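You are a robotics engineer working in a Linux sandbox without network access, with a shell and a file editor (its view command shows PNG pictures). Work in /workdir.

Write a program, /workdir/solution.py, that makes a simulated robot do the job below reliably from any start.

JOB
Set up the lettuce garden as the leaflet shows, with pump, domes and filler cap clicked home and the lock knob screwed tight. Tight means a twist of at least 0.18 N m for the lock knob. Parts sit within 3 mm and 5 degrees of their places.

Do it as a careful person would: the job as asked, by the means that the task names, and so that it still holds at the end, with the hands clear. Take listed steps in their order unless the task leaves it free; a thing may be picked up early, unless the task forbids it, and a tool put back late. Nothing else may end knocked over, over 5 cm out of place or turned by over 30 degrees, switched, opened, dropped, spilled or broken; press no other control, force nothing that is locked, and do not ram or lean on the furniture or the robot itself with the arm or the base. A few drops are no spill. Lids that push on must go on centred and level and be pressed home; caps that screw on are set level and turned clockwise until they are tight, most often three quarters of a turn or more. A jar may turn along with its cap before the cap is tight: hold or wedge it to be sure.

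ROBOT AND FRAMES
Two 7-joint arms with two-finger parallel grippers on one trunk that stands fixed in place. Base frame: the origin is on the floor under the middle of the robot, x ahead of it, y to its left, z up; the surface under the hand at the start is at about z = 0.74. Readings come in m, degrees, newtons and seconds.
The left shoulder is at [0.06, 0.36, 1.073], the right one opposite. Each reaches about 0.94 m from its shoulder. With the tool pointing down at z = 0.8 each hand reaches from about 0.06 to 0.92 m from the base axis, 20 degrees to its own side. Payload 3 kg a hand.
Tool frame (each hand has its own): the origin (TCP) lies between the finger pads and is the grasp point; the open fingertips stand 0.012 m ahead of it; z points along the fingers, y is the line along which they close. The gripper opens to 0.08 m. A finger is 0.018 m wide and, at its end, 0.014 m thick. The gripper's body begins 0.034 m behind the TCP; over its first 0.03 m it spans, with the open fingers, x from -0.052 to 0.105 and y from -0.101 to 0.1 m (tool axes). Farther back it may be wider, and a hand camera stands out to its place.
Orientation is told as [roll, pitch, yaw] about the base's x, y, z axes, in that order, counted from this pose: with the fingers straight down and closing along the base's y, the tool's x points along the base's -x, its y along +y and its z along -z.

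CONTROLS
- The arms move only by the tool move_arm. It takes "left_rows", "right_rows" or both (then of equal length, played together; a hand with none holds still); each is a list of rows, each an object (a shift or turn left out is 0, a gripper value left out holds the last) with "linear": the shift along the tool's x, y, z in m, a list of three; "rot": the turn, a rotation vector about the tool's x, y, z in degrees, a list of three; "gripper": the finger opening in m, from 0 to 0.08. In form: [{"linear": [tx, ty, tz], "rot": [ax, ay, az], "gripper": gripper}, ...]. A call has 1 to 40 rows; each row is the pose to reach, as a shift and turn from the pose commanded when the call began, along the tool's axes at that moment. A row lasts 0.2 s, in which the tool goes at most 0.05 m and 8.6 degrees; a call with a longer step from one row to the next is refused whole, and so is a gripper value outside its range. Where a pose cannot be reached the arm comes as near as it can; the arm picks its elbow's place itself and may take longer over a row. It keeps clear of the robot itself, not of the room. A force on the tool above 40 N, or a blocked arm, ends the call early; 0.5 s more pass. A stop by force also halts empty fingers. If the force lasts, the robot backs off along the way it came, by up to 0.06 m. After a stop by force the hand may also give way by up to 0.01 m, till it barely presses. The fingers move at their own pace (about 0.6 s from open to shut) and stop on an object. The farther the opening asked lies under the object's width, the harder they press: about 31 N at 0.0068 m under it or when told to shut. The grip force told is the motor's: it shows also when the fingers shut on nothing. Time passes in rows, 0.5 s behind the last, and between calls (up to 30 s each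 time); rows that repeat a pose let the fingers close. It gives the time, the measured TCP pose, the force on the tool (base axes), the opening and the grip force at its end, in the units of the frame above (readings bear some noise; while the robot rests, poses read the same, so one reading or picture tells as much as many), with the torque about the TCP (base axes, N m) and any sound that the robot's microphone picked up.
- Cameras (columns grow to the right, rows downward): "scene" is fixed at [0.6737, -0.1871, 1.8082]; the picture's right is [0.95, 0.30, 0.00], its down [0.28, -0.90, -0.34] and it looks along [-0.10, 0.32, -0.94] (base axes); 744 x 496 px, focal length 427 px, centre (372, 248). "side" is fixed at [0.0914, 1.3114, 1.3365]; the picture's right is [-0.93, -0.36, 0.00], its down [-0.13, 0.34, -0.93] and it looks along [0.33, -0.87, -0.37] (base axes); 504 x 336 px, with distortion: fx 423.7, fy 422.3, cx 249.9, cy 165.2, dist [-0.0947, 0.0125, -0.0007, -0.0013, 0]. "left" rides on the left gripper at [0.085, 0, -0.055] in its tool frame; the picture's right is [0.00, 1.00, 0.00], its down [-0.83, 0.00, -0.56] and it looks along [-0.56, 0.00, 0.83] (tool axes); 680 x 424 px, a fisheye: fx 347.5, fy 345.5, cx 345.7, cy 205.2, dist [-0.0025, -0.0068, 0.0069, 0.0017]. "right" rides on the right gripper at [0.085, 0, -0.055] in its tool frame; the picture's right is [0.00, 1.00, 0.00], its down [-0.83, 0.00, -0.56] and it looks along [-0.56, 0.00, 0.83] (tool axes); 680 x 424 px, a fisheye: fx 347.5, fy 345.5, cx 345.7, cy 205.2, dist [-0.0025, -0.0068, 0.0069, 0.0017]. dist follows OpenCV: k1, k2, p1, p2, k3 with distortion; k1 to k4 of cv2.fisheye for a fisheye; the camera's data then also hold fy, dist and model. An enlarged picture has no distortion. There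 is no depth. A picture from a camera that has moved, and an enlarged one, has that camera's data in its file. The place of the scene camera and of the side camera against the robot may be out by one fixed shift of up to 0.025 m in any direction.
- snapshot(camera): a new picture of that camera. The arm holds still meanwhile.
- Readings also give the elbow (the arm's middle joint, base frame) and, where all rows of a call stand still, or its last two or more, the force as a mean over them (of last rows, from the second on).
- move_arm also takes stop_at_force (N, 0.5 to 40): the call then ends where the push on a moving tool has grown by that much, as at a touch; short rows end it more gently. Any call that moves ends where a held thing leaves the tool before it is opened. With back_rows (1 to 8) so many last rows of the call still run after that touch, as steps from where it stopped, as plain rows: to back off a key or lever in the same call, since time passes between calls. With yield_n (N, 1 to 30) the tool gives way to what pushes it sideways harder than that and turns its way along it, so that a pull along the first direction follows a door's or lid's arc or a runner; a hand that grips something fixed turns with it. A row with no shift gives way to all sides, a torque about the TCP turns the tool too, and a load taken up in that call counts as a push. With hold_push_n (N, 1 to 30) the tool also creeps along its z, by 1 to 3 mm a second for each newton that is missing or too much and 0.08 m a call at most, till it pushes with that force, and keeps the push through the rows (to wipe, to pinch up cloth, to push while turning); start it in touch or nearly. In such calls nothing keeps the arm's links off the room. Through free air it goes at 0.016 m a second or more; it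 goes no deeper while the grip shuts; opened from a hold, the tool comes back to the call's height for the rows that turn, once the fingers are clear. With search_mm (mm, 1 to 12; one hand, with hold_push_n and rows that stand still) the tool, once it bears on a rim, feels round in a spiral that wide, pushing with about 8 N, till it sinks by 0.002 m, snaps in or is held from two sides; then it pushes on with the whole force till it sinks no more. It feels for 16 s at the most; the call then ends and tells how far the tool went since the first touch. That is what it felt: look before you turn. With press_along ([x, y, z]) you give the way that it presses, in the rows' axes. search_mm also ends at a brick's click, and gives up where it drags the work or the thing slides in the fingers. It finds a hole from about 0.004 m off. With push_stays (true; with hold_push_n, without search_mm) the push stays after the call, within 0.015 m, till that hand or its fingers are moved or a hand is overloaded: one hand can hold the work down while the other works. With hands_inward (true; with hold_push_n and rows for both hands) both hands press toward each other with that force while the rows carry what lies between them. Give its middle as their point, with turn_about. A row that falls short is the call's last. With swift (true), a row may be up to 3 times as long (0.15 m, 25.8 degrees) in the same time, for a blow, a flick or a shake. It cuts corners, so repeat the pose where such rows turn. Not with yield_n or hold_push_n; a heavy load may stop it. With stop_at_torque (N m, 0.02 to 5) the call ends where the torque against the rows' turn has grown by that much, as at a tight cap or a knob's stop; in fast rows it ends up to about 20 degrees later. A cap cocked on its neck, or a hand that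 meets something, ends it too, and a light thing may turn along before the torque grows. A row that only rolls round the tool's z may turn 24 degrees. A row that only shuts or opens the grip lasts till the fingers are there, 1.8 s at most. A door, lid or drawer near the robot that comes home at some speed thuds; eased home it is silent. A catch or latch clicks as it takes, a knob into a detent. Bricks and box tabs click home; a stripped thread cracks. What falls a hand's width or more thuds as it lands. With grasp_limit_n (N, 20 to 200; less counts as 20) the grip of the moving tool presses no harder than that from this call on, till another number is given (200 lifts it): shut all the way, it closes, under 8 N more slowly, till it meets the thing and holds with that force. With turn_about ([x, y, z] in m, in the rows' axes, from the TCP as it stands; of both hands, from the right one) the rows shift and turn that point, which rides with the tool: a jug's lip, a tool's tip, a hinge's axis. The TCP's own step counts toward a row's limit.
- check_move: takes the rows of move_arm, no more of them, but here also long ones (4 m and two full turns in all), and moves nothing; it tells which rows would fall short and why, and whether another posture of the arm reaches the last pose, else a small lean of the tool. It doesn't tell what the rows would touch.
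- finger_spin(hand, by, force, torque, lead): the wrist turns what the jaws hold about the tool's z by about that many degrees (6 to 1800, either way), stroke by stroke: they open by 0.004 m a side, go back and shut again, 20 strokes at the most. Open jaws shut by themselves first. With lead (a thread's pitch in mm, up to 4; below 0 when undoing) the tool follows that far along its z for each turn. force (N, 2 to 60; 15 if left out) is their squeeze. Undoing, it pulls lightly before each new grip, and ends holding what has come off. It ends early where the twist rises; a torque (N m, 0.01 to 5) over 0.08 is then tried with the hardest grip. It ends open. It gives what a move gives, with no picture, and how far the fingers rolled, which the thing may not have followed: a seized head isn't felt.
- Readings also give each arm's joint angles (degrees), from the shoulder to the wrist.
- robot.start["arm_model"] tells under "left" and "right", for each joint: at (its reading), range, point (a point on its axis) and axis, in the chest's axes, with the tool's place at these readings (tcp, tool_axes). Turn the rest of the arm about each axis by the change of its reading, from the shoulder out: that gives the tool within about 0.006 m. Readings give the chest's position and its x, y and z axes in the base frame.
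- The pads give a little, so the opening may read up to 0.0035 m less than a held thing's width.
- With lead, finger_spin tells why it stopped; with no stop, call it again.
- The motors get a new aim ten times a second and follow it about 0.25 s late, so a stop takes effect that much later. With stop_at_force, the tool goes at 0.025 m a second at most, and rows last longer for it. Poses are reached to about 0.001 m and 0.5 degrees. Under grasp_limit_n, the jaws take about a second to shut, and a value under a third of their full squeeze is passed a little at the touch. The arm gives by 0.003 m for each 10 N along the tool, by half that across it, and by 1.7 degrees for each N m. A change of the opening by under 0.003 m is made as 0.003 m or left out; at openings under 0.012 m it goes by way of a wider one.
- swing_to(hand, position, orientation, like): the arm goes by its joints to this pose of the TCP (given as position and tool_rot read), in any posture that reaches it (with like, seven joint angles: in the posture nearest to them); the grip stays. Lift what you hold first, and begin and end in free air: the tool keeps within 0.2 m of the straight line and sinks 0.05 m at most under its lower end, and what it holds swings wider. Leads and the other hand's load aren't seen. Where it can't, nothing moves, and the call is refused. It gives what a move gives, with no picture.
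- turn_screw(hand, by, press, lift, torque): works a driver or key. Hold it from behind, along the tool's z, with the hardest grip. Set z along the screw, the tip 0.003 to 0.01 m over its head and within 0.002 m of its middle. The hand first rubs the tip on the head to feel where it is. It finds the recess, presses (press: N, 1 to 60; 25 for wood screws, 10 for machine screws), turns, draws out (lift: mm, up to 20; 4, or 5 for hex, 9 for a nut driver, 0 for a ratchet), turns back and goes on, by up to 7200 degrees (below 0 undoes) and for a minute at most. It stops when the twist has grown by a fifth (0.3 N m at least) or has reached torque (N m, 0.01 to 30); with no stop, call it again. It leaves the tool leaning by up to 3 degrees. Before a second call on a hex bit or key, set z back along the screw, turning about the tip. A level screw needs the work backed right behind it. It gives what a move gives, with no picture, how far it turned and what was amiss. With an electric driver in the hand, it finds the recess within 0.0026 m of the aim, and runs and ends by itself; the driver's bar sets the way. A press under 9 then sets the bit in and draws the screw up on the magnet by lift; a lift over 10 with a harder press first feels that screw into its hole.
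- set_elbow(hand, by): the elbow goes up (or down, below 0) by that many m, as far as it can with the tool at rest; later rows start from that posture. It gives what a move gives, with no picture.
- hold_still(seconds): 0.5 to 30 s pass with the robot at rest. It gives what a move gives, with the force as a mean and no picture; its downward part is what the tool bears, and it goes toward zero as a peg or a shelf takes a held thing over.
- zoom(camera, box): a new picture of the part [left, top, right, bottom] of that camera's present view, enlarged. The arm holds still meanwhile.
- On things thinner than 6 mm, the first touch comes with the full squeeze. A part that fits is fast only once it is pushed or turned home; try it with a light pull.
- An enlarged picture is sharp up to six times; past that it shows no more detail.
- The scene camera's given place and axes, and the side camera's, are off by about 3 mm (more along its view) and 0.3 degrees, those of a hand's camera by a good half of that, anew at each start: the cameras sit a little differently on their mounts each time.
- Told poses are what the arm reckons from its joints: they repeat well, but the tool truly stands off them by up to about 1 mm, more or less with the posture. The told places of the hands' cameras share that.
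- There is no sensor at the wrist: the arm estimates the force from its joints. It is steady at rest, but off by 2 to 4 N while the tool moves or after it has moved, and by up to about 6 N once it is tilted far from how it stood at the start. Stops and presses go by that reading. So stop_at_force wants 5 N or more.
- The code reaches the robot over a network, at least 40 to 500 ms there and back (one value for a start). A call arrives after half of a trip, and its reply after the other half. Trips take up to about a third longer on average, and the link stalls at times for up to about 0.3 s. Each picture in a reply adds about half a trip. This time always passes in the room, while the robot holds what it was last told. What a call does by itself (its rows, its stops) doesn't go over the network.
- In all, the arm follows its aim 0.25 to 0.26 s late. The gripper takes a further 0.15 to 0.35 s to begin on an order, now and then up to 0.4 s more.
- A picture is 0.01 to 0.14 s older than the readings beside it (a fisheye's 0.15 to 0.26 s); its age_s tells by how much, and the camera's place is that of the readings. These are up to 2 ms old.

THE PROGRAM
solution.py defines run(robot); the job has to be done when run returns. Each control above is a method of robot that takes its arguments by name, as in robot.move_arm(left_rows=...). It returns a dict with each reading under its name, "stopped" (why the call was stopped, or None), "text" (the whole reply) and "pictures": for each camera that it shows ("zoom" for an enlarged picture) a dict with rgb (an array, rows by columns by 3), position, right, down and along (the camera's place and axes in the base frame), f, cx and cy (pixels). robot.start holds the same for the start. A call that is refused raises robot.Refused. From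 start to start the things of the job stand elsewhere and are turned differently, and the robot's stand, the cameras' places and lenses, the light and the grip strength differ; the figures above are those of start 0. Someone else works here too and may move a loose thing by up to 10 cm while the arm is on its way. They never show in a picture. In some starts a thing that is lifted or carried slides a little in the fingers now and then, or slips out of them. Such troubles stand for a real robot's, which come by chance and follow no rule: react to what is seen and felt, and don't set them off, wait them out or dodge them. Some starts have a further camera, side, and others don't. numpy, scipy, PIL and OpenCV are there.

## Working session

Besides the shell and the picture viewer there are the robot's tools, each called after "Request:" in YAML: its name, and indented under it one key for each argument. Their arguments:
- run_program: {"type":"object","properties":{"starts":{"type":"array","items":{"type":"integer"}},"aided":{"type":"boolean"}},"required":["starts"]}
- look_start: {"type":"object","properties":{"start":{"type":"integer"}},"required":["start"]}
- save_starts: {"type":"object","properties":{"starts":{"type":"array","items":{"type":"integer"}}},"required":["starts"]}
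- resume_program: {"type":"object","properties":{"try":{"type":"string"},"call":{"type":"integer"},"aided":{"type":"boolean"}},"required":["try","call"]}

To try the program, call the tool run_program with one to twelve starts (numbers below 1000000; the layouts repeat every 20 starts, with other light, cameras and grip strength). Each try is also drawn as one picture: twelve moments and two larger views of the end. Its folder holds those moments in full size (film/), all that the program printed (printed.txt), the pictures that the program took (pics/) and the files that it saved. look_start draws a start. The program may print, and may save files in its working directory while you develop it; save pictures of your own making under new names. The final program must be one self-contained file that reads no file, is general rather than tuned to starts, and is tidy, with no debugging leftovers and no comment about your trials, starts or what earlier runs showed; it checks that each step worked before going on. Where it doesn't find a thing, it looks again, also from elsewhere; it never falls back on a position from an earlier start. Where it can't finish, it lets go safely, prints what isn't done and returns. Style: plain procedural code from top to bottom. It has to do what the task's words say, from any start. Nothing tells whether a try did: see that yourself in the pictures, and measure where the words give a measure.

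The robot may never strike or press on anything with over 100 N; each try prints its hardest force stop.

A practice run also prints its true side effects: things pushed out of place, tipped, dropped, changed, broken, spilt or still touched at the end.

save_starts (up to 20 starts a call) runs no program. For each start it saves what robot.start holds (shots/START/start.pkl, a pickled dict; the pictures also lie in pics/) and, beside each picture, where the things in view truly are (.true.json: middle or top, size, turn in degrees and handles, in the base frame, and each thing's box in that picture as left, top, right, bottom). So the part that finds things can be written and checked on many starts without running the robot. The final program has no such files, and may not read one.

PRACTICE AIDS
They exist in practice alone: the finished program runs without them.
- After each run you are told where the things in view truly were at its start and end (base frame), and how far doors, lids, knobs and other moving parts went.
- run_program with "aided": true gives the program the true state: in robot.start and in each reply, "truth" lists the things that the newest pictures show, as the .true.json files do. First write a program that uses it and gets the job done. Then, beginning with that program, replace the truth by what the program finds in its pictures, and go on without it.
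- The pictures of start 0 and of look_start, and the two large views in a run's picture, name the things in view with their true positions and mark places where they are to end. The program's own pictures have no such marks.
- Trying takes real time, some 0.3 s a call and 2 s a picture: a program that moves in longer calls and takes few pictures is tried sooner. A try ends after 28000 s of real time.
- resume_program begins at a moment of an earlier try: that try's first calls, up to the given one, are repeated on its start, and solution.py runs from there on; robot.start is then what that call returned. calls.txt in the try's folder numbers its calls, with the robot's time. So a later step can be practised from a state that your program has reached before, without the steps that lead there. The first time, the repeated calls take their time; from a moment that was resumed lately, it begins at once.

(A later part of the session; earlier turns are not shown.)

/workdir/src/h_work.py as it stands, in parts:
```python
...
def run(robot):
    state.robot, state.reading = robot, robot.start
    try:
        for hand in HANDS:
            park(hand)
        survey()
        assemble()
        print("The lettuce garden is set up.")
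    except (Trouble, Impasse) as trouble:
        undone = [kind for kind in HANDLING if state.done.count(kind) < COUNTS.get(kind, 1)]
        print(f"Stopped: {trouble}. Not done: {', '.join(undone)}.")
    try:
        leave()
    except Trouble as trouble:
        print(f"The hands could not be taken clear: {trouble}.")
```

```bash
cd /workdir && python - <<'EOF'
p='src/h_work.py'; s=open(p).read()
a='''    except (Trouble, Impasse) as trouble:
        undone'''
assert s.count(a)==1
s=s.replace(a,'''    except Exception as trouble:
        undone''')
open(p,'w').write(s)
EOF
cp -r src dev/src_068 && dev/final.sh && cp solution.py dev/final_068.py && (python -m pyflakes solution.py 2>&1 | head; grep -nE "note\(|err\(|open\(|pickle|imwrite|truth|time\.sleep" solution.py; grep -n "print(" solution.py; grep -n "#" solution.py | grep -v -- '-----'); cat src/c_fit.py src/e_find.py | grep -vE '^\s*note\('
```

```text
1538 solution.py
python3.13: No module named pyflakes
1495:            print(f"At the {kind}: {trouble}.")
1531:        print("The lettuce garden is set up.")
1534:        print(f"Stopped: {trouble}. Not done: {', '.join(undone)}.")
1538:        print(f"The hands could not be taken clear: {trouble}.")

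# ---------------------------------------------------------------- seeing

CACHE_BYTES = 45e6
WIDE = (3, 2, 1.2, 0.7, 0.5)
FINE = (1.5, 1, 0.7, 0.5)
SIGHT_STEPS = np.r_[1:8:1.0, 8:50:3.0, 50:150:5.0, 150:280:12.0]


def project(view, points, camera=None):
    seen = carry(inv(view.camera if camera is None else camera), points)
    return seen[..., :2] / seen[..., 2:] * view.f + view.centre


def in_picture(view, pixels, margin=6):
    (height, width), columns, rows = view.rgb.shape[:2], pixels[..., 0], pixels[..., 1]
    return (columns > margin) & (columns < width - 1 - margin) & (rows > margin) & (rows < height - 1 - margin)


def pixels_per_mm(view, point):
    return view.f * MM / norm(point - view.camera[:3, 3])


def shrunk(view, scale):
    """The picture at a smaller scale, in tones that make edges in shadow as strong as lit ones."""
    small = cv2.resize(view.rgb.astype(np.float32), None, fx=scale, fy=scale, interpolation=cv2.INTER_AREA)
    return 100 * np.log(small + 25)


def sample(image, pixels):
    return cv2.remap(image, pixels.astype(np.float32), None, cv2.INTER_LINEAR, borderMode=cv2.BORDER_REPLICATE)


def unhidden(view, points, hiding):
    """Which of the points no (shape, pose, margin) in hiding covers in this view."""
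    clear = np.ones(len(points), bool)
    toward = unit(view.camera[:3, 3] - points)
    for shape, pose, margin in hiding:
        starts, ways = (points - pose[:3, 3])[clear] @ pose[:3, :3] / MM, toward[clear] @ pose[:3, :3]
        steps = np.maximum(-(starts * ways).sum(1) - 100, 0) + SIGHT_STEPS[:, None]
        sight = starts.T[:, None] + ways.T[:, None] * steps
        clear[clear] = depth_in(shape, np.moveaxis(sight, 0, -1)).max(0) < margin
    return clear


def visible_outline(view, shape, pose, step, others=()):
    """The outline that neither the fingers nor other (shape, pose) pairs hide, in the shape's axes and in metres."""
    points, ways = outline(shape, carry(inv(pose), view.camera[:3, 3]) / MM, step)
    placed = carry(pose, points * MM)
    shown = abs((unit(view.camera[:3, 3] - placed) * (ways @ pose[:3, :3].T)).sum(1)) < 0.97
    shown[shown] = unhidden(view, placed[shown], [(shape, pose, 0.12), (fingers(view.opening), view.tool, -0.6),
                                                  *[(other, place, -0.6) for other, place in others]])
    return points[shown] * MM, ways[shown]


def edge_maps(view, scale):
    """For eight directions, how clearly an edge runs that way at each pixel, from 0 to 255."""
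    tones = cv2.GaussianBlur(shrunk(view, scale), (0, 0), 0.7)
    across, down = (cv2.Sobel(tones, -1, 1 - k, k) / 8 for k in (0, 1))
    angles = np.arange(8, dtype=np.float32) * np.pi / 8
    slopes = np.array([np.sqrt(np.square(down * np.cos(a) - across * np.sin(a)) @ np.ones(3, np.float32))
                       for a in angles])
    slopes = np.maximum(slopes - np.roll(slopes, 4, axis=0), 0)
    return np.array([cv2.GaussianBlur(255 * s / (s + 4), (0, 0), 0.8) for s in slopes], np.uint8)


def soft_tones(view, _):
    return cv2.GaussianBlur(shrunk(view, 1), (0, 0), 0.9)


def cached(view, maker, key):
    """maker(view, key), kept while it is among the last few that were asked for."""
    entry = state.cache.pop((view.number, key), None)
    state.cache[view.number, key] = entry = maker(view, key) if entry is None else entry
    while sum(each.nbytes for each in state.cache.values()) > CACHE_BYTES:
        del state.cache[next(iter(state.cache))]
    return entry


def support(view, points, ways, pose, shifts, spacing):
    """How well edges bear out an outline at each of many shifts of its pose, from 0 to 1."""
    if len(points) < 8:
        return np.zeros(len(shifts))
    scale = min(1, 2 * MM / spacing / pixels_per_mm(view, pose[:3, 3]))
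    maps = cached(view, edge_maps, 2 ** (np.round(2 * np.log2(scale)) / 2))
    placed = carry(pose, points)
    tangents = project(view, placed + ways @ pose[:3, :3].T * 1e-4) - project(view, placed)
    directions = np.round(np.arctan2(tangents[:, 1], tangents[:, 0]) / (np.pi / 8)).astype(int) % 8
    seen, moves = carry(inv(view.camera), placed), shifts @ view.camera[:3, :3]
    x, y, z = (np.add.outer(moves[:, k], seen[:, k], dtype=np.float32) for k in range(3))
    columns, rows = (((along / z * view.f + centre + 0.5) * (maps.shape[2] / view.rgb.shape[1])).astype(np.int32)
                     for along, centre in zip((x, y), view.centre.tolist()))
    inside = (columns > 0) & (columns < maps.shape[2] - 1) & (rows > 0) & (rows < maps.shape[1] - 1)
    found = maps.take((directions * maps.shape[1] + rows) * maps.shape[2] + columns, mode="clip") * inside
    return found.sum(1) / 255 / np.maximum(inside.sum(1), 0.7 * len(points))


def nearest_edges(view, points, ways, reach):
    """Looks across an outline for edges, reach pixels each way: their places, normals and strengths."""
    tones = cached(view, soft_tones, "tones")
    pixels = project(view, points)
    tangents = unit(project(view, points + ways * 1e-4) - pixels)
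    normals = tangents[:, ::-1] * [-1, 1]
    steps = np.arange(-reach - 2, reach + 3)
    profiles = np.mean([sample(tones, (pixels + tangents * k)[:, None] + normals[:, None] * steps[:, None])
                        for k in (-4, -2, 0, 2, 4)], axis=0)
    slopes = norm(profiles[:, 2:] - profiles[:, :-2], axis=2) / 2
    before, slope, after, steps = slopes[:, :-2], slopes[:, 1:-1], slopes[:, 2:], steps[2:-2]
    merit = (slope >= before) * (slope > after) * slope / (slope + 5) * np.exp(-(steps / reach) ** 2)
    peak = (np.arange(len(points)), merit.argmax(1))
    bend = np.minimum(before[peak] - 2 * slope[peak] + after[peak], -1e-6)
    shifts = steps[peak[1]] + np.clip((before[peak] - after[peak]) / bend / 2, -0.5, 0.5)
    edges = pixels + normals * shifts[:, None]
    ends = sample(tones, edges[:, None] + tangents[:, None] * np.array([[-1.5], [1.5]]))
    strength = np.maximum(slope[peak] - norm(ends[:, 0] - ends[:, 1], axis=1) / 2, 0) * (merit[peak] > 0)
    return edges, normals, strength ** 2 / (strength ** 2 + 2)


def best(fits):
    return max(fits, key=lambda each: each.merit)


def fit(views, shape, pose, leeway, others=(), reaches=WIDE, about=None, mount_leeway=(1e-4,) * 6):
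    """Fits a shape's pose, and if asked the camera's mount, to the edges in the views.

    leeway tells how far the pose may be off, in mm along and degrees round the axes of about. The share of the
    visible outline that lies on an edge is given as quality for the worst view and as merit for all of them.
    """
    def changed(by):
        return about @ nudged(np.eye(4), by[:6]) @ inv(about) @ pose

    about = frame(pose[:3, 3]) if about is None else about
    mounts = [inv(view.tool) @ view.camera for view in views]
    prior = np.diag(np.r_[leeway, mount_leeway] ** -2.0)
    probes = np.vstack([np.zeros(12), np.eye(12) / 100])
    change, shares = np.zeros(12), [0.0]
    for reach in np.maximum(reaches, 2 * getattr(shape[0], "ripple", 0)):
        placed, misses, slopes, weights, bands = changed(change), [], [], [], []
        for view, mount in zip(views, mounts):
            view.camera = view.tool @ nudged(mount, change[6:])
            scale = pixels_per_mm(view, placed[:3, 3])
            points, ways = visible_outline(view, shape, placed, max(0.8, 5 / scale), others)
            inside = in_picture(view, project(view, carry(placed, points)))
            if inside.sum() < 8:
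                continue
            points, ways, band = points[inside], ways[inside], max(3, round(reach * scale))
            edges, normals, strengths = nearest_edges(view, carry(placed, points), ways @ placed[:3, :3].T, band)
            tried = np.array([((project(view, carry(changed(x), points), view.tool @ nudged(mount, x[6:]))
                                - edges) * normals).sum(1) for x in change + probes])
            misses.append(tried[0])
            slopes.append((tried[1:] - tried[0]).T * 100)
            weights.append(strengths)
            bands.append(np.full(len(points), max(0.8, band / 3.5, scale / 4.5)))
        if not misses:
            break
        ends = np.cumsum([len(each) for each in misses])[:-1]
        misses, slopes, weights, bands = map(np.concatenate, (misses, slopes, weights, bands))
        step = np.zeros(12)
        for _ in range(8):
            trust = weights / (1 + ((misses + slopes @ step) / bands) ** 2) ** 2
            step = -np.linalg.solve(slopes.T @ (slopes * trust[:, None]) + prior,
                                    slopes.T @ (trust * misses) + prior @ change)
        change += step
        shares = [each.mean() for each in np.split(weights * (abs(misses + slopes @ step) < 1.5 * bands), ends)]
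    return NS(pose=changed(change), mount=nudged(mounts[0], change[6:]), quality=min(shares), merit=np.mean(shares))


# ---------------------------------------------------------------- finding

def ring(radius, z):
    return [(radius * np.cos(a), radius * np.sin(a), z) for a in np.arange(8) * np.pi / 4]


def looks(colours, radius, top, period=0, middle=(0, 0), foot=0, witnesses=0, extra=0.0, crisp=0.45):
    """How a standing part looks, in mm and degrees.

    colours tells where which colours show. period is the turn after which the outline repeats (0 if it is round)
    and foot how much of it a holder may hide. witnesses is how many views have to agree on a part that has no
    colour of its own, extra how much better it has to score because other things resemble it, and crisp the least
    quality of a true fit from close by.
    """
    return NS(colours=colours, radius=radius, top=top, period=period, middle=np.array([*middle, 0]) * MM, foot=foot,
              witnesses=witnesses, extra=extra, crisp=crisp)


LOOKS = {
    "base": looks({"pale": ring(40, 85)}, 120, 85, period=180, crisp=0.38),
    "deck": looks({"green": ring(20, 0)}, 115, 20, period=180),
    "hood": looks({"green": ring(6, 27)}, 110, 27, period=180, middle=(0, -74.2)),
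    "post": looks({"any": [(0, 0, 100)]}, 20, 231, period=90, foot=32, witnesses=2, extra=0.12),
    "cap": looks({"orange": ring(4, 24) + ring(11, 10)}, 15, 24),
    "gauge": looks({"blue": ring(3, 82)}, 10, 84, foot=28),
    "knob": looks({"green": ring(9, 26)}, 15, 26, crisp=0.42),
    "pump": looks({"dark": ring(9, 36)}, 22, 48, period=180, extra=0.08, crisp=0.6),
    "basket": looks({"dark": ring(15, 52)}, 19, 55, foot=12),
    "plug": looks({"brown": ring(9, 55), "leafy": ring(3, 70)}, 12, 70, foot=12, crisp=0.38),
    "dome": looks({"clear": ring(9, 28)}, 18, 36, crisp=0.38),
}
COUNTS = {"basket": 4, "plug": 4, "dome": 4}
FLOORS = {"base": TABLE, "deck": TRAY + 6 * MM}
LARGE = ("base", "deck", "hood")
TELLTALES = {
    "base": [block(14.1, 14.1, 80, 85, *SOCKET), *rectangle(11.3, 11.3, 85, *SOCKET)],
    "deck": [block(30, 50, -6, 0, drawn=False), bore(6.12, -6, 0, *GAUGE_HOLE), bore(10.8, -6, 0, *CAP_HOLE)],
    "hood": [block(16.2, 16.2, 14, 19), *rectangle(6.1, 6.1, 19)],
}


def ramp(values, none, full):
    return np.clip((values - none) / (full - none), 0, 1).astype(np.float32)


def colour_map(view, colour):
    """How well each pixel matches a colour, from 0 to 1, whatever the light."""
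    tones = np.log(cv2.GaussianBlur(view.rgb.astype(np.float32), (0, 0), 1.5) + 10)
    red, green, blue = np.moveaxis(tones, 2, 0)

    def backdrop(channel):
        small = cv2.resize(channel, None, fx=0.125, fy=0.125, interpolation=cv2.INTER_AREA)
        span = 2 * int(min(4.5 * pixels_per_mm(view, view.camera[:3, 3] * [1, 1, 0] + UP * TRAY), 20)) + 1
        return cv2.resize(median_filter(small, span), channel.shape[::-1])

    return {
        "green": lambda: ramp(green - np.maximum(red, blue), 0.08, 0.2),
        "leafy": lambda: ramp(green - blue, 0.15, 0.35) * ramp(green - red, -0.12, -0.02),
        "orange": lambda: ramp(red - green, 0.2, 0.35) * ramp(red - blue, 0.6, 0.85),
        "blue": lambda: ramp(blue - red, 0.2, 0.4) * ramp(green - red, 0.05, 0.2),
        "brown": lambda: ramp(red - blue, 0.05, 0.25) * ramp(np.percentile(red, 75) - red, 0.1, 0.4),
        "dark": lambda: ramp(np.percentile(blue, 85) - tones.max(2), 0.15, 0.5),
        "pale": lambda: ramp(red - blue, 0.45, 0.3) * ramp((red + blue) / 2 - green, 0.08, 0.04)
                        * ramp(green - np.maximum(red, blue), 0.15, 0.08) * ramp(green, 4.0, 4.4),
        "clear": lambda: ramp(green - red - backdrop(green - red), 0.02, 0.08)
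                         * ramp(green - np.maximum(red, blue), 0.2, 0.1),
        "any": lambda: np.ones_like(red),
    }[colour]().astype(np.float16)


def colour_share(view, kind, middles):
    """How well the part's colours show if it stands with its middle at these points, from 0 to 1."""
    def shows(colour, points):
        pixels = project(view, points)
        inside = in_picture(view, pixels)
        columns, rows = (pixels.T * inside).round().astype(int)
        return cached(view, colour_map, colour)[rows, columns].astype(float) * inside

    shares = [sum(shows(colour, middles + mark) for mark in np.array(marks) * MM) / len(marks)
              for colour, marks in LOOKS[kind].colours.items()]
    return np.minimum(shares[0], 3 * shares[-1])


def sketch(shape, spacing):
    """The shape without the printed lines that a search this coarse cannot tell apart."""
    return [piece for piece in shape if spacing < 1.6 * MM or not getattr(piece, "printed", False)]


def home_in(view, shape, pose, spacing, axes, pivot, turn, others=()):
    """Searches ever more finely round a pose: along the first two axes, and turned about the third."""
    grid = np.array([a * axes[0] + b * axes[1] for a in range(-3, 4) for b in range(-3, 4)])
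    while spacing > 0.5 * MM:
        step = max(1.5 * spacing / MM, 7 / pixels_per_mm(view, pivot))
        points, ways = visible_outline(view, sketch(shape, spacing), pose, step, others)
        turned = [frame(pivot, spin(axes[2] * turn * k)) @ frame(-pivot) @ pose
                  for k in (range(-2, 3) if turn else [0])]
        scores = np.array([support(view, points, ways, each, grid * spacing, spacing) for each in turned])
        which, where = np.unravel_index((scores - 0.002 * norm(grid, axis=1)).argmax(), scores.shape)
        pose, pivot = frame(grid[where] * spacing) @ turned[which], pivot + grid[where] * spacing
        spacing, turn = spacing / 2, turn / 2
    return pose


def middle_of(kind, pose):
    return carry(pose, LOOKS[kind].middle)


def half_turned(kind, pose):
    return pose @ upright(2 * LOOKS[kind].middle, 180)


def lookalikes(kind, pose):
    """The poses that a coarse search cannot tell from this one."""
    if kind in TELLTALES:
        return [pose, half_turned(kind, pose)]
    return [pose @ offset(yaw=yaw) for yaw in np.arange(0, 180 if kind == "pump" else 1, 22.5)]


def holder(kind, pose):
    return [([block(13, 13, 0, LOOKS[kind].foot)], pose)] if LOOKS[kind].foot else []


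def sighting(view, kind, pose, spacing, others=()):
    """Pins down a standing part near a pose, and rates how sure that is and how much of it shows."""
    part, shape, foot = LOOKS[kind], SHAPES[kind], holder(kind, pose)
    turn = np.degrees(spacing / MM / part.radius) if part.period else 0
    pose = home_in(view, shape, pose, spacing, np.eye(3), middle_of(kind, pose), turn, [*others, *foot])
    found = fit([view], shape, pose, [2, 2, 0.3, 0.01, 0.01, 2 if part.period else 0.01], [*others, *foot], FINE)
    colour = colour_share(view, kind, middle_of(kind, found.pose)[None])[0]
    whole, _ = visible_outline(view, shape, pose, part.radius / 8, foot)
    shown = carry(pose, whole)
    shown = in_picture(view, project(view, shown)) & unhidden(view, shown, [(s, p, 0) for s, p in others])
    return NS(pose=found.pose, quality=found.quality, score=found.quality * min(1, 0.2 + colour),
              shown=shown.sum() / (len(shown) + 1))


def scan(view, kind, spots, spacing):
    """How well a view bears out a standing part with its middle at each of the spots, and at which yaw."""
    part, shape = LOOKS[kind], sketch(SHAPES[kind], spacing)
    shares, scores, yaws = colour_share(view, kind, spots), np.zeros(len(spots)), np.zeros(len(spots))
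    tiles = np.floor(spots[:, :2] / 0.07) @ [1, 100] * (kind not in LARGE)
    for tile in np.unique(tiles[shares > 0.4]):
        members = np.flatnonzero((tiles == tile) & (shares > 0.4))
        middle = spots[members].mean(0)
        for turns, yaw in enumerate(np.arange(0, max(part.period, 1), 5 if kind in LARGE else 22.5)):
            pose = upright(middle, yaw) @ frame(-part.middle)
            if turns == 0 or kind not in LARGE:
                seen_from = upright([*view.camera[:2, 3], middle[2]]) if kind in LARGE else pose
                points, ways = visible_outline(view, shape, seen_from, 1.5 * spacing / MM)
            rated = support(view, points, ways, pose, spots[members] - middle, spacing) * (1 + shares[members])
            yaws[members[rated > scores[members]]] = yaw
            scores[members] = np.maximum(scores[members], rated)
    return scores, yaws


def hunt(views, kind, floor, known):
    """Yields the likeliest poses of a part that stands at a height, clear of the known things. All views vote."""
    part = LOOKS[kind]
    spacing = np.clip(part.radius / 6, 2, 7) * MM
    bounds = np.array([view.aim[:2] + side * min(1.2 * view.radius, 0.26) for view in views for side in (-1, 1)])
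    lines = map(np.arange, bounds.min(0), bounds.max(0), [spacing] * 2)
    spots = np.stack(np.meshgrid(*lines, floor), axis=-1, dtype=np.float32)[:, :, 0]
    votes, voters, top, yaws, witness = np.zeros((5, *spots.shape[:2]), np.float32)
    for index, view in enumerate(views):
        seen = norm(spots - view.aim, axis=-1) < 1.6 * view.radius
        seen[seen] = in_picture(view, project(view, spots[seen] + UP * min(part.top, 100) * MM), 15)
        scores, turns = np.zeros((2, *seen.shape), np.float32)
        scores[seen], turns[seen] = scan(view, kind, spots[seen], spacing)
        votes, voters = votes + maximum_filter(scores, 3) * seen, voters + seen
        yaws[scores > top], witness[scores > top], top = turns[scores > top], index, np.maximum(scores, top)
    votes = votes / np.maximum(voters + 0.3, part.witnesses) + 0.1 * top
    if part.witnesses:
        votes -= 0.9 * median_filter(votes, 11)
    for thing in known:
        votes[covers(thing, spots)] = 0
    while votes.max() > 0.1:
        peak = np.unravel_index(votes.argmax(), votes.shape)
        pose = upright(spots[peak], yaws[peak]) @ frame(-part.middle)
        yield sighting(views[int(witness[peak])], kind, pose, spacing).pose
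        votes[norm(spots - spots[peak], axis=-1) < min(1.5 * part.radius, 40) * MM] = 0


def covers(thing, points, margin=0.0):
    """Whether points lie within a thing's outline as seen from above."""
    inside = (carry(inv(thing.pose), points) - LOOKS[thing.kind].middle)[..., :2] / MM
    half = {"base": (105, 60), "deck": (101, 56), "hood": (100, 45)}.get(thing.kind)
    if half:
        return (abs(inside) < np.add(half, margin)).all(-1)
    return norm(inside, axis=-1) < LOOKS[thing.kind].radius + margin


def neighbours(things, point, radius=0.1):
    return [(SHAPES[thing.kind], thing.pose) for thing in things if covers(thing, point, radius / MM)]


def rating(views, kind, pose, known):
    """A part at a pose, scored by all views that show the place; proof tells how well its telltale features show."""
    middle = middle_of(kind, pose) + UP * min(LOOKS[kind].top, 100) * MM
    views = [view for view in views if in_picture(view, project(view, middle), 15)]
    checks = [sighting(view, kind, pose, 1.5 * MM, neighbours(known, middle)) for view in views]
    weights = np.array([check.shown for check in checks]) ** 3
    proof = sum(weight * fit([view], TELLTALES[kind], check.pose, [0.1] * 3 + [0.01] * 3, reaches=(1,)).quality
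                for view, check, weight in zip(views, checks, weights) if kind in TELLTALES)
    score = weights @ [check.score for check in checks] / max(weights.sum() + 0.1, LOOKS[kind].witnesses)
    if checks:
        pose = max(checks, key=lambda check: check.score * check.shown).pose
    return NS(kind=kind, pose=pose, host=None, seat=None, sure=True, doubts=0, score=score, proof=proof)


def stocktake(views, kind, floor, count, known, bar):
    """Up to count standing parts of a kind, clear of the known things, that the views agree on."""
    rated, found = [], []
    for pose in islice(hunt(views, kind, floor, known), 6 if kind in LARGE else 40 if LOOKS[kind].witnesses else 20):
        ratings = [rating(views, kind, each, known) for each in lookalikes(kind, pose)]
        rated.append(max(ratings, key=lambda each: (each.proof, each.score)))
        if sum(each.score > 0.6 for each in rated[:-1]) >= count:
            break
    for thing in sorted(rated, key=lambda each: -each.score):
        taken = any(covers(other, middle_of(kind, thing.pose), 5) for other in known + found)
        if len(found) < count and thing.score > bar + LOOKS[kind].extra and not taken:
            found.append(thing)
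    return found
```

Request:
run_program:
  starts: [187,188,189,190,191,192,193,194,195,196,197,198]
  aided: false

```text
start 187: the program ran to its end; ended at 1427 s after 718 calls; force stops 0; side effects: none; picture: runs/068_start187/film.png
truly, at the start (base frame, m): garden base middle [0.636, -0.069, 0.782], turned -86.0 degrees; grow deck middle [0.712, 0.254, 0.757], turned -92.0 degrees; water gauge middle [0.67, 0.115, 0.785], turned -92.0 degrees; grow basket middle [0.614, 0.329, 0.771], turned -92.0 degrees; seed plug middle [0.555, 0.331, 0.774], turned -92.0 degrees; grow basket middle [0.612, 0.261, 0.771], turned -92.0 degrees; seed plug middle [0.553, 0.263, 0.774], turned -92.0 degrees; grow basket middle [0.61, 0.193, 0.771], turned -92.0 degrees; seed plug middle [0.551, 0.195, 0.774], turned -92.0 degrees; grow basket middle [0.607, 0.125, 0.771], turned -92.0 degrees; seed plug middle [0.549, 0.127, 0.774], turned -92.0 degrees; lamp post middle [0.745, -0.455, 0.859], turned -90.0 degrees; lamp hood middle [0.699, -0.313, 0.757], turned -90.0 degrees; water pump middle [0.735, 0.113, 0.768], turned -92.0 degrees; grow dome middle [0.501, -0.27, 0.758], turned 105.0 degrees; grow dome middle [0.562, -0.301, 0.762], turned -90.0 degrees
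truly, at the end (base frame, m): garden base middle [0.637, -0.07, 0.782], turned -86.0 degrees; grow deck middle [0.623, -0.07, 0.832], turned -86.0 degrees; water gauge middle [0.658, -0.068, 0.811], turned -88.0 degrees; grow basket middle [0.591, -0.011, 0.812], turned -134.0 degrees; seed plug middle [0.592, -0.011, 0.819], turned -118.0 degrees; grow basket middle [0.645, -0.007, 0.812], turned -132.0 degrees; seed plug middle [0.646, -0.007, 0.819], turned -117.0 degrees; grow basket middle [0.599, -0.135, 0.812], turned -134.0 degrees; seed plug middle [0.599, -0.134, 0.819], turned -119.0 degrees; grow basket middle [0.653, -0.131, 0.812], turned -43.0 degrees; seed plug middle [0.653, -0.131, 0.819], turned -72.0 degrees; lamp post middle [0.696, -0.066, 0.881], turned -86.0 degrees; lamp hood middle [0.644, -0.069, 0.978], turned -87.0 degrees; water pump middle [0.623, -0.071, 0.77], turned -86.0 degrees; grow dome middle [0.591, -0.011, 0.855], turned 111.0 degrees; grow dome middle [0.599, -0.135, 0.855], turned -103.0 degrees
The lettuce garden is set up.

start 188: the program ran to its end; ended at 1223 s after 714 calls; force stops 0; side effects: none; picture: runs/068_start188/film.png
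truly, at the start (base frame, m): garden base middle [0.589, 0.05, 0.782], turned 86.0 degrees; grow deck middle [0.671, 0.353, 0.757], turned -90.0 degrees; water gauge middle [0.634, 0.213, 0.785], turned -90.0 degrees; grow basket middle [0.57, 0.424, 0.771], turned -90.0 degrees; seed plug middle [0.511, 0.424, 0.774], turned -90.0 degrees; grow basket middle [0.571, 0.356, 0.771], turned -90.0 degrees; seed plug middle [0.512, 0.356, 0.774], turned -90.0 degrees; grow basket middle [0.571, 0.288, 0.771], turned -90.0 degrees; seed plug middle [0.512, 0.288, 0.774], turned -90.0 degrees; grow basket middle [0.571, 0.22, 0.771], turned -90.0 degrees; seed plug middle [0.512, 0.22, 0.774], turned -90.0 degrees; lamp post middle [0.741, -0.365, 0.859], turned -82.0 degrees; lamp hood middle [0.674, -0.231, 0.757], turned -82.0 degrees; water pump middle [0.699, 0.213, 0.768], turned -90.0 degrees; grow dome middle [0.528, -0.174, 0.762], turned -82.0 degrees; grow dome middle [0.538, -0.24, 0.762], turned -82.0 degrees
truly, at the end (base frame, m): garden base middle [0.589, 0.05, 0.782], turned 86.0 degrees; grow deck middle [0.603, 0.05, 0.832], turned 86.0 degrees; water gauge middle [0.566, 0.053, 0.811], turned -94.0 degrees; grow basket middle [0.571, -0.01, 0.812], turned -110.0 degrees; seed plug middle [0.571, -0.01, 0.819], turned -94.0 degrees; grow basket middle [0.625, -0.013, 0.812], turned -48.0 degrees; seed plug middle [0.625, -0.014, 0.819], turned -64.0 degrees; grow basket middle [0.634, 0.11, 0.812], turned -36.0 degrees; seed plug middle [0.634, 0.111, 0.819], turned -64.0 degrees; grow basket middle [0.579, 0.113, 0.812], turned -31.0 degrees; seed plug middle [0.578, 0.113, 0.819], turned -79.0 degrees; lamp post middle [0.53, 0.054, 0.881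], turned -94.0 degrees; lamp hood middle [0.582, 0.05, 0.978], turned 86.0 degrees; water pump middle [0.603, 0.049, 0.77], turned -94.0 degrees; grow dome middle [0.579, 0.113, 0.855], turned -86.0 degrees; grow dome middle [0.634, 0.11, 0.855], turned -40.0 degrees
The lettuce garden is set up.

start 189: the program ran to its end; ended at 1441 s after 739 calls; force stops 1, the hardest at 40 N; side effects: none; picture: runs/068_start189/film.png
truly, at the start (base frame, m): garden base middle [0.517, 0.092, 0.782], turned 150.0 degrees; grow deck middle [0.616, 0.408, 0.757], turned -92.0 degrees; water gauge middle [0.575, 0.269, 0.785], turned -92.0 degrees; grow basket middle [0.518, 0.483, 0.771], turned -92.0 degrees; seed plug middle [0.459, 0.485, 0.774], turned -92.0 degrees; grow basket middle [0.516, 0.415, 0.771], turned -92.0 degrees; seed plug middle [0.457, 0.417, 0.774], turned -92.0 degrees; grow basket middle [0.514, 0.347, 0.771], turned -92.0 degrees; seed plug middle [0.455, 0.349, 0.774], turned -92.0 degrees; grow basket middle [0.512, 0.279, 0.771], turned -92.0 degrees; seed plug middle [0.453, 0.281, 0.774], turned -92.0 degrees; lamp post middle [0.669, -0.315, 0.859], turned -94.0 degrees; lamp hood middle [0.633, -0.17, 0.757], turned -94.0 degrees; water pump middle [0.64, 0.267, 0.768], turned -92.0 degrees; grow dome middle [0.523, -0.073, 0.762], turned -49.0 degrees; grow dome middle [0.497, -0.148, 0.762], turned -94.0 degrees
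truly, at the end (base frame, m): garden base middle [0.516, 0.092, 0.782], turned 150.0 degrees; grow deck middle [0.524, 0.104, 0.832], turned 150.0 degrees; water gauge middle [0.506, 0.073, 0.811], turned -62.0 degrees; grow basket middle [0.484, 0.158, 0.812], turned -48.0 degrees; seed plug middle [0.484, 0.158, 0.819], turned -93.0 degrees; grow basket middle [0.564, 0.051, 0.812], turned -77.0 degrees; seed plug middle [0.564, 0.051, 0.819], turned -122.0 degrees; grow basket middle [0.591, 0.098, 0.812], turned -80.0 degrees; seed plug middle [0.591, 0.099, 0.819], turned -63.0 degrees; grow basket middle [0.458, 0.112, 0.812], turned -79.0 degrees; seed plug middle [0.458, 0.112, 0.819], turned -77.0 degrees; lamp post middle [0.486, 0.041, 0.881], turned -120.0 degrees; lamp hood middle [0.513, 0.086, 0.978], turned 150.0 degrees; water pump middle [0.523, 0.104, 0.77], turned -31.0 degrees; grow dome middle [0.458, 0.112, 0.855], turned -58.0 degrees; grow dome middle [0.484, 0.158, 0.855], turned -110.0 degrees
At the dome: the dome is not where it was.
The lettuce garden is set up.

start 190: the program ran to its end; ended at 1233 s after 724 calls; force stops 0; side effects: none; picture: runs/068_start190/film.png
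truly, at the start (base frame, m): garden base middle [0.662, -0.021, 0.782], turned -95.0 degrees; grow deck middle [0.708, 0.307, 0.757], turned -88.0 degrees; water gauge middle [0.677, 0.165, 0.785], turned -88.0 degrees; grow basket middle [0.605, 0.375, 0.771], turned -88.0 degrees; seed plug middle [0.546, 0.372, 0.774], turned -88.0 degrees; grow basket middle [0.608, 0.307, 0.771], turned -88.0 degrees; seed plug middle [0.549, 0.304, 0.774], turned -88.0 degrees; grow basket middle [0.611, 0.239, 0.771], turned -88.0 degrees; seed plug middle [0.552, 0.236, 0.774], turned -88.0 degrees; grow basket middle [0.613, 0.171, 0.771], turned -88.0 degrees; seed plug middle [0.554, 0.168, 0.774], turned -88.0 degrees; lamp post middle [0.745, -0.417, 0.859], turned -92.0 degrees; lamp hood middle [0.702, -0.274, 0.757], turned -92.0 degrees; water pump middle [0.742, 0.168, 0.768], turned -88.0 degrees; grow dome middle [0.539, -0.092, 0.758], turned -154.0 degrees; grow dome middle [0.566, -0.258, 0.762], turned -92.0 degrees
truly, at the end (base frame, m): garden base middle [0.664, -0.022, 0.782], turned -96.0 degrees; grow deck middle [0.65, -0.021, 0.832], turned -96.0 degrees; water gauge middle [0.686, -0.024, 0.811], turned -78.0 degrees; grow basket middle [0.63, 0.043, 0.812], turned -139.0 degrees; seed plug middle [0.631, 0.043, 0.819], turned -64.0 degrees; grow basket middle [0.684, 0.038, 0.812], turned -140.0 degrees; seed plug middle [0.684, 0.039, 0.819], turned -64.0 degrees; grow basket middle [0.617, -0.079, 0.812], turned -139.0 degrees; seed plug middle [0.617, -0.079, 0.819], turned -64.0 degrees; grow basket middle [0.67, -0.085, 0.812], turned -48.0 degrees; seed plug middle [0.67, -0.085, 0.819], turned -79.0 degrees; lamp post middle [0.722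, -0.028, 0.881], turned -96.0 degrees; lamp hood middle [0.67, -0.023, 0.978], turned -96.0 degrees; water pump middle [0.65, -0.02, 0.77], turned -96.0 degrees; grow dome middle [0.67, -0.085, 0.855], turned -175.0 degrees; grow dome middle [0.617, -0.079, 0.855], turned -98.0 degrees
The lettuce garden is set up.

start 191: the program ran to its end; ended at 1242 s after 743 calls; force stops 0; side effects: none; picture: runs/068_start191/film.png
truly, at the start (base frame, m): garden base middle [0.513, 0.084, 0.782], turned -83.0 degrees; grow deck middle [0.565, 0.404, 0.757], turned -87.0 degrees; water gauge middle [0.535, 0.262, 0.785], turned -87.0 degrees; grow basket middle [0.461, 0.47, 0.771], turned -87.0 degrees; seed plug middle [0.402, 0.468, 0.774], turned -87.0 degrees; grow basket middle [0.465, 0.403, 0.771], turned -87.0 degrees; seed plug middle [0.406, 0.4, 0.774], turned -87.0 degrees; grow basket middle [0.468, 0.335, 0.771], turned -87.0 degrees; seed plug middle [0.409, 0.332, 0.774], turned -87.0 degrees; grow basket middle [0.471, 0.267, 0.771], turned -87.0 degrees; seed plug middle [0.412, 0.264, 0.774], turned -87.0 degrees; lamp post middle [0.587, -0.311, 0.859], turned -91.0 degrees; lamp hood middle [0.543, -0.168, 0.757], turned -91.0 degrees; water pump middle [0.6, 0.265, 0.768], turned -87.0 degrees; grow dome middle [0.359, 0.032, 0.758], turned 107.0 degrees; grow dome middle [0.407, -0.154, 0.762], turned -91.0 degrees
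truly, at the end (base frame, m): garden base middle [0.515, 0.083, 0.782], turned -84.0 degrees; grow deck middle [0.502, 0.081, 0.832], turned -84.0 degrees; water gauge middle [0.538, 0.084, 0.811], turned -96.0 degrees; grow basket middle [0.482, 0.016, 0.812], turned -81.0 degrees; seed plug middle [0.482, 0.016, 0.819], turned -81.0 degrees; grow basket middle [0.522, 0.144, 0.812], turned -35.0 degrees; seed plug middle [0.521, 0.144, 0.819], turned -66.0 degrees; grow basket middle [0.468, 0.14, 0.812], turned -125.0 degrees; seed plug middle [0.469, 0.14, 0.819], turned -62.0 degrees; grow basket middle [0.535, 0.021, 0.812], turned -35.0 degrees; seed plug middle [0.535, 0.021, 0.819], turned -81.0 degrees; lamp post middle [0.574, 0.088, 0.881], turned -84.0 degrees; lamp hood middle [0.522, 0.083, 0.978], turned -84.0 degrees; water pump middle [0.501, 0.081, 0.77], turned -84.0 degrees; grow dome middle [0.468, 0.14, 0.855], turned 114.0 degrees; grow dome middle [0.535, 0.021, 0.855], turned -85.0 degrees
The lettuce garden is set up.

start 192: the program ran to its end; ended at 1548 s after 782 calls; force stops 0; side effects: none; picture: runs/068_start192/film.png
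truly, at the start (base frame, m): garden base middle [0.695, 0.098, 0.782], turned -80.0 degrees; grow deck middle [0.712, 0.415, 0.757], turned -90.0 degrees; water gauge middle [0.675, 0.275, 0.785], turned -90.0 degrees; grow basket middle [0.612, 0.487, 0.771], turned -90.0 degrees; seed plug middle [0.553, 0.487, 0.774], turned -90.0 degrees; grow basket middle [0.612, 0.419, 0.771], turned -90.0 degrees; seed plug middle [0.553, 0.419, 0.774], turned -90.0 degrees; grow basket middle [0.612, 0.351, 0.771], turned -90.0 degrees; seed plug middle [0.553, 0.351, 0.774], turned -90.0 degrees; grow basket middle [0.612, 0.283, 0.771], turned -90.0 degrees; seed plug middle [0.553, 0.283, 0.774], turned -90.0 degrees; lamp post middle [0.751, -0.29, 0.859], turned -88.0 degrees; lamp hood middle [0.699, -0.15, 0.757], turned -88.0 degrees; water pump middle [0.74, 0.275, 0.768], turned -90.0 degrees; grow dome middle [0.5, -0.075, 0.758], turned 160.0 degrees; grow dome middle [0.563, -0.142, 0.762], turned -88.0 degrees
truly, at the end (base frame, m): garden base middle [0.696, 0.098, 0.782], turned -80.0 degrees; grow deck middle [0.683, 0.095, 0.832], turned -80.0 degrees; water gauge middle [0.719, 0.101, 0.811], turned -94.0 degrees; grow basket middle [0.722, 0.039, 0.812], turned -94.0 degrees; seed plug middle [0.721, 0.04, 0.819], turned -95.0 degrees; grow basket middle [0.667, 0.028, 0.812], turned -121.0 degrees; seed plug middle [0.668, 0.028, 0.819], turned -65.0 degrees; grow basket middle [0.646, 0.151, 0.812], turned -123.0 degrees; seed plug middle [0.645, 0.15, 0.819], turned -69.0 degrees; grow basket middle [0.698, 0.161, 0.812], turned -49.0 degrees; seed plug middle [0.698, 0.161, 0.819], turned -81.0 degrees; lamp post middle [0.754, 0.109,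 0.881], turned -80.0 degrees; lamp hood middle [0.703, 0.099, 0.978], turned -80.0 degrees; water pump middle [0.682, 0.095, 0.77], turned -79.0 degrees; grow dome middle [0.646, 0.151, 0.855], turned 156.0 degrees; grow dome middle [0.698, 0.161, 0.855], turned -33.0 degrees
At the pump: the pump has slipped.
The lettuce garden is set up.

start 193: the program ran to its end; ended at 1375 s after 745 calls; force stops 0; side effects: none; picture: runs/068_start193/film.png
truly, at the start (base frame, m): garden base middle [0.57, 0.023, 0.782], turned 3.0 degrees; grow deck middle [0.613, 0.307, 0.757], turned -91.0 degrees; water gauge middle [0.575, 0.168, 0.785], turned -91.0 degrees; grow basket middle [0.514, 0.38, 0.771], turned -91.0 degrees; seed plug middle [0.455, 0.381, 0.774], turned -91.0 degrees; grow basket middle [0.513, 0.312, 0.771], turned -91.0 degrees; seed plug middle [0.454, 0.313, 0.774], turned -91.0 degrees; grow basket middle [0.513, 0.244, 0.771], turned -91.0 degrees; seed plug middle [0.454, 0.245, 0.774], turned -91.0 degrees; grow basket middle [0.512, 0.176, 0.771], turned -91.0 degrees; seed plug middle [0.453, 0.177, 0.774], turned -91.0 degrees; lamp post middle [0.663, -0.425, 0.859], turned -93.0 degrees; lamp hood middle [0.625, -0.281, 0.757], turned -93.0 degrees; water pump middle [0.64, 0.167, 0.768], turned -91.0 degrees; grow dome middle [0.604, -0.114, 0.758], turned -65.0 degrees; grow dome middle [0.49, -0.261, 0.762], turned -93.0 degrees
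truly, at the end (base frame, m): garden base middle [0.571, 0.024, 0.782], turned 3.0 degrees; grow deck middle [0.572, 0.011, 0.832], turned 3.0 degrees; water gauge middle [0.571, 0.047, 0.811], turned -88.0 degrees; grow basket middle [0.511, -0.02, 0.812], turned -133.0 degrees; seed plug middle [0.51, -0.021, 0.819], turned -119.0 degrees; grow basket middle [0.508, 0.035, 0.812], turned -133.0 degrees; seed plug middle [0.509, 0.035, 0.819], turned -117.0 degrees; grow basket middle [0.635, -0.014, 0.812], turned -132.0 degrees; seed plug middle [0.634, -0.014, 0.819], turned -118.0 degrees; grow basket middle [0.633, 0.042, 0.812], turned -131.0 degrees; seed plug middle [0.634, 0.042, 0.819], turned -87.0 degrees; lamp post middle [0.568, 0.083, 0.881], turned -87.0 degrees; lamp hood middle [0.57, 0.031, 0.978], turned 2.0 degrees; water pump middle [0.571, 0.01, 0.77], turned 3.0 degrees; grow dome middle [0.633, 0.042, 0.855], turned -61.0 degrees; grow dome middle [0.635, -0.014, 0.855], turned -109.0 degrees
At the pump: the pump is not where it was.
The lettuce garden is set up.

start 194: the program ran to its end; ended at 1829 s after 848 calls; force stops 0; side effects: none; picture: runs/068_start194/film.png
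truly, at the start (base frame, m): garden base middle [0.707, 0.1, 0.782], turned -99.0 degrees; grow deck middle [0.762, 0.415, 0.757], turned -90.0 degrees; water gauge middle [0.725, 0.275, 0.785], turned -90.0 degrees; grow basket middle [0.662, 0.487, 0.771], turned -90.0 degrees; seed plug middle [0.603, 0.487, 0.774], turned -90.0 degrees; grow basket middle [0.662, 0.419, 0.771], turned -90.0 degrees; seed plug middle [0.603, 0.419, 0.774], turned -90.0 degrees; grow basket middle [0.662, 0.351, 0.771], turned -90.0 degrees; seed plug middle [0.603, 0.351, 0.774], turned -90.0 degrees; grow basket middle [0.662, 0.283, 0.771], turned -90.0 degrees; seed plug middle [0.603, 0.283, 0.774], turned -90.0 degrees; lamp post middle [0.84, -0.329, 0.859], turned -80.0 degrees; lamp hood middle [0.769, -0.197, 0.757], turned -80.0 degrees; water pump middle [0.79, 0.275, 0.768], turned -90.0 degrees; grow dome middle [0.561, -0.025, 0.758], turned 46.0 degrees; grow dome middle [0.633, -0.209, 0.762], turned -80.0 degrees
truly, at the end (base frame, m): garden base middle [0.707, 0.099, 0.782], turned -99.0 degrees; grow deck middle [0.693, 0.101, 0.832], turned -99.0 degrees; water gauge middle [0.729, 0.095, 0.811], turned -84.0 degrees; grow basket middle [0.657, 0.043, 0.812], turned -101.0 degrees; seed plug middle [0.712, 0.035, 0.819], turned -104.0 degrees; grow basket middle [0.729, 0.159, 0.812], turned -53.0 degrees; seed plug middle [0.657, 0.044, 0.819], turned -119.0 degrees; grow basket middle [0.676, 0.167, 0.812], turned -53.0 degrees; seed plug middle [0.677, 0.167, 0.819], turned -113.0 degrees; grow basket middle [0.711, 0.035, 0.812], turned -54.0 degrees; seed plug middle [0.73, 0.159, 0.819], turned -85.0 degrees; lamp post middle [0.766, 0.09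, 0.881], turned -99.0 degrees; lamp hood middle [0.714, 0.098, 0.978], turned -99.0 degrees; water pump middle [0.694, 0.101, 0.77], turned -99.0 degrees; grow dome middle [0.676, 0.167, 0.855], turned 36.0 degrees; grow dome middle [0.729, 0.159, 0.855], turned -75.0 degrees
At the pump: the base is not where it was.
At the post: the post has slipped.
The lettuce garden is set up.

start 195: the program ran to its end; ended at 1419 s after 735 calls; force stops 0; side effects: none; picture: runs/068_start195/film.png
truly, at the start (base frame, m): garden base middle [0.56, 0.038, 0.782], turned 91.0 degrees; grow deck middle [0.652, 0.354, 0.757], turned -88.0 degrees; water gauge middle [0.621, 0.212, 0.785], turned -88.0 degrees; grow basket middle [0.549, 0.422, 0.771], turned -88.0 degrees; seed plug middle [0.49, 0.419, 0.774], turned -88.0 degrees; grow basket middle [0.552, 0.354, 0.771], turned -88.0 degrees; seed plug middle [0.493, 0.351, 0.774], turned -88.0 degrees; grow basket middle [0.555, 0.286, 0.771], turned -88.0 degrees; seed plug middle [0.496, 0.283, 0.774], turned -88.0 degrees; grow basket middle [0.558, 0.218, 0.771], turned -88.0 degrees; seed plug middle [0.499, 0.215, 0.774], turned -88.0 degrees; lamp post middle [0.696, -0.352, 0.859], turned -83.0 degrees; lamp hood middle [0.632, -0.217, 0.757], turned -83.0 degrees; water pump middle [0.686, 0.215, 0.768], turned -88.0 degrees; grow dome middle [0.68, -0.034, 0.758], turned 123.0 degrees; grow dome middle [0.495, -0.223, 0.762], turned -83.0 degrees
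truly, at the end (base frame, m): garden base middle [0.56, 0.039, 0.782], turned 91.0 degrees; grow deck middle [0.574, 0.04, 0.832], turned 91.0 degrees; water gauge middle [0.538, 0.039, 0.811], turned -86.0 degrees; grow basket middle [0.548, -0.023, 0.812], turned -87.0 degrees; seed plug middle [0.547, -0.025, 0.819], turned -87.0 degrees; grow basket middle [0.602, -0.023, 0.812], turned -42.0 degrees; seed plug middle [0.602, -0.023, 0.819], turned -59.0 degrees; grow basket middle [0.6, 0.102, 0.812], turned -131.0 degrees; seed plug middle [0.6, 0.102, 0.819], turned -116.0 degrees; grow basket middle [0.547, 0.101, 0.812], turned -27.0 degrees; seed plug middle [0.546, 0.101, 0.819], turned -71.0 degrees; lamp post middle [0.501, 0.038, 0.881], turned -89.0 degrees; lamp hood middle [0.553, 0.039, 0.978], turned 90.0 degrees; water pump middle [0.574, 0.039, 0.77], turned -89.0 degrees; grow dome middle [0.547, 0.101, 0.855], turned 4.0 degrees; grow dome middle [0.6, 0.102, 0.855], turned -81.0 degrees
At the hood: the hood is not where it was.
The lettuce garden is set up.

start 196: the program ran to its end; ended at 1349 s after 713 calls; force stops 0; side effects: none; picture: runs/068_start196/film.png
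truly, at the start (base frame, m): garden base middle [0.621, -0.044, 0.782], turned -14.0 degrees; grow deck middle [0.667, 0.257, 0.757], turned -89.0 degrees; water gauge middle [0.633, 0.116, 0.785], turned -89.0 degrees; grow basket middle [0.565, 0.326, 0.771], turned -89.0 degrees; seed plug middle [0.506, 0.325, 0.774], turned -89.0 degrees; grow basket middle [0.567, 0.258, 0.771], turned -89.0 degrees; seed plug middle [0.508, 0.257, 0.774], turned -89.0 degrees; grow basket middle [0.568, 0.19, 0.771], turned -89.0 degrees; seed plug middle [0.509, 0.189, 0.774], turned -89.0 degrees; grow basket middle [0.57, 0.122, 0.771], turned -89.0 degrees; seed plug middle [0.511, 0.121, 0.774], turned -89.0 degrees; lamp post middle [0.695, -0.455, 0.859], turned -90.0 degrees; lamp hood middle [0.649, -0.313, 0.757], turned -90.0 degrees; water pump middle [0.698, 0.117, 0.768], turned -89.0 degrees; grow dome middle [0.453, -0.22, 0.758], turned 54.0 degrees; grow dome middle [0.512, -0.301, 0.762], turned -90.0 degrees
truly, at the end (base frame, m): garden base middle [0.621, -0.044, 0.782], turned -15.0 degrees; grow deck middle [0.618, -0.057, 0.832], turned -15.0 degrees; water gauge middle [0.628, -0.022, 0.811], turned -44.0 degrees; grow basket middle [0.551, -0.067, 0.812], turned -88.0 degrees; seed plug middle [0.551, -0.068, 0.819], turned -88.0 degrees; grow basket middle [0.564, -0.015, 0.812], turned -60.0 degrees; seed plug middle [0.565, -0.015, 0.819], turned -119.0 degrees; grow basket middle [0.671, -0.098, 0.812], turned -58.0 degrees; seed plug middle [0.671, -0.097, 0.819], turned -91.0 degrees; grow basket middle [0.684, -0.047, 0.812], turned -149.0 degrees; seed plug middle [0.684, -0.047, 0.819], turned -87.0 degrees; lamp post middle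 [0.637, 0.013, 0.881], turned -105.0 degrees; lamp hood middle [0.623, -0.037, 0.978], turned -15.0 degrees; water pump middle [0.618, -0.057, 0.77], turned -15.0 degrees; grow dome middle [0.684, -0.047, 0.855], turned 67.0 degrees; grow dome middle [0.564, -0.015, 0.855], turned -76.0 degrees
The lettuce garden is set up.

start 197: the program ran to its end; ended at 1294 s after 713 calls; force stops 0; side effects: none; picture: runs/068_start197/film.png
truly, at the start (base frame, m): garden base middle [0.484, 0.002, 0.782], turned -76.0 degrees; grow deck middle [0.612, 0.315, 0.757], turned -90.0 degrees; water gauge middle [0.575, 0.175, 0.785], turned -90.0 degrees; grow basket middle [0.512, 0.387, 0.771], turned -90.0 degrees; seed plug middle [0.453, 0.387, 0.774], turned -90.0 degrees; grow basket middle [0.512, 0.319, 0.771], turned -90.0 degrees; seed plug middle [0.453, 0.319, 0.774], turned -90.0 degrees; grow basket middle [0.512, 0.251, 0.771], turned -90.0 degrees; seed plug middle [0.453, 0.251, 0.774], turned -90.0 degrees; grow basket middle [0.512, 0.183, 0.771], turned -90.0 degrees; seed plug middle [0.453, 0.183, 0.774], turned -90.0 degrees; lamp post middle [0.658, -0.448, 0.859], turned -91.0 degrees; lamp hood middle [0.612, -0.306, 0.757], turned -91.0 degrees; water pump middle [0.64, 0.175, 0.768], turned -90.0 degrees; grow dome middle [0.646, -0.103, 0.758], turned -85.0 degrees; grow dome middle [0.476, -0.292, 0.762], turned -91.0 degrees
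truly, at the end (base frame, m): garden base middle [0.485, 0.001, 0.782], turned -76.0 degrees; grow deck middle [0.471, -0.003, 0.832], turned -76.0 degrees; water gauge middle [0.507, 0.005, 0.811], turned -92.0 degrees; grow basket middle [0.429, 0.051, 0.812], turned -120.0 degrees; seed plug middle [0.429, 0.051, 0.819], turned -90.0 degrees; grow basket middle [0.481, 0.064, 0.812], turned -121.0 degrees; seed plug middle [0.481, 0.063, 0.819], turned -61.0 degrees; grow basket middle [0.459, -0.069, 0.812], turned -121.0 degrees; seed plug middle [0.458, -0.069, 0.819], turned -61.0 degrees; grow basket middle [0.511, -0.057, 0.812], turned -105.0 degrees; seed plug middle [0.511, -0.058, 0.819], turned -48.0 degrees; lamp post middle [0.542, 0.016, 0.881], turned -76.0 degrees; lamp hood middle [0.491, 0.003, 0.978], turned -76.0 degrees; water pump middle [0.471, -0.002, 0.77], turned -77.0 degrees; grow dome middle [0.511, -0.057, 0.855], turned -101.0 degrees; grow dome middle [0.481, 0.064, 0.855], turned -91.0 degrees
The lettuce garden is set up.

start 198: the program ran to its end; ended at 1217 s after 720 calls; force stops 0; side effects: none; picture: runs/068_start198/film.png
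truly, at the start (base frame, m): garden base middle [0.566, 0.137, 0.782], turned 103.0 degrees; grow deck middle [0.602, 0.453, 0.757], turned -89.0 degrees; water gauge middle [0.566, 0.312, 0.785], turned -89.0 degrees; grow basket middle [0.501, 0.524, 0.771], turned -89.0 degrees; seed plug middle [0.442, 0.523, 0.774], turned -89.0 degrees; grow basket middle [0.502, 0.456, 0.771], turned -89.0 degrees; seed plug middle [0.443, 0.455, 0.774], turned -89.0 degrees; grow basket middle [0.502, 0.388, 0.771], turned -89.0 degrees; seed plug middle [0.443, 0.387, 0.774], turned -89.0 degrees; grow basket middle [0.503, 0.32, 0.771], turned -89.0 degrees; seed plug middle [0.444, 0.319, 0.774], turned -89.0 degrees; lamp post middle [0.65, -0.269, 0.859], turned -90.0 degrees; lamp hood middle [0.605, -0.126, 0.757], turned -90.0 degrees; water pump middle [0.631, 0.313, 0.768], turned -89.0 degrees; grow dome middle [0.422, 0.052, 0.758], turned -86.0 degrees; grow dome middle [0.469, -0.113, 0.762], turned -90.0 degrees
truly, at the end (base frame, m): garden base middle [0.565, 0.137, 0.782], turned 104.0 degrees; grow deck middle [0.578, 0.14, 0.832], turned 104.0 degrees; water gauge middle [0.543, 0.131, 0.811], turned -90.0 degrees; grow basket middle [0.538, 0.195, 0.812], turned -93.0 degrees; seed plug middle [0.538, 0.195, 0.819], turned -91.0 degrees; grow basket middle [0.591, 0.207, 0.812], turned -121.0 degrees; seed plug middle [0.59, 0.208, 0.819], turned -60.0 degrees; grow basket middle [0.619, 0.086, 0.812], turned -121.0 degrees; seed plug middle [0.619, 0.086, 0.819], turned -61.0 degrees; grow basket middle [0.566, 0.072, 0.812], turned -45.0 degrees; seed plug middle [0.566, 0.072, 0.819], turned -91.0 degrees; lamp post middle [0.507, 0.123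, 0.881], turned -76.0 degrees; lamp hood middle [0.558, 0.135, 0.978], turned 104.0 degrees; water pump middle [0.578, 0.14, 0.77], turned -76.0 degrees; grow dome middle [0.619, 0.086, 0.855], turned -87.0 degrees; grow dome middle [0.591, 0.207, 0.855], turned -35.0 degrees
The lettuce garden is set up.
```

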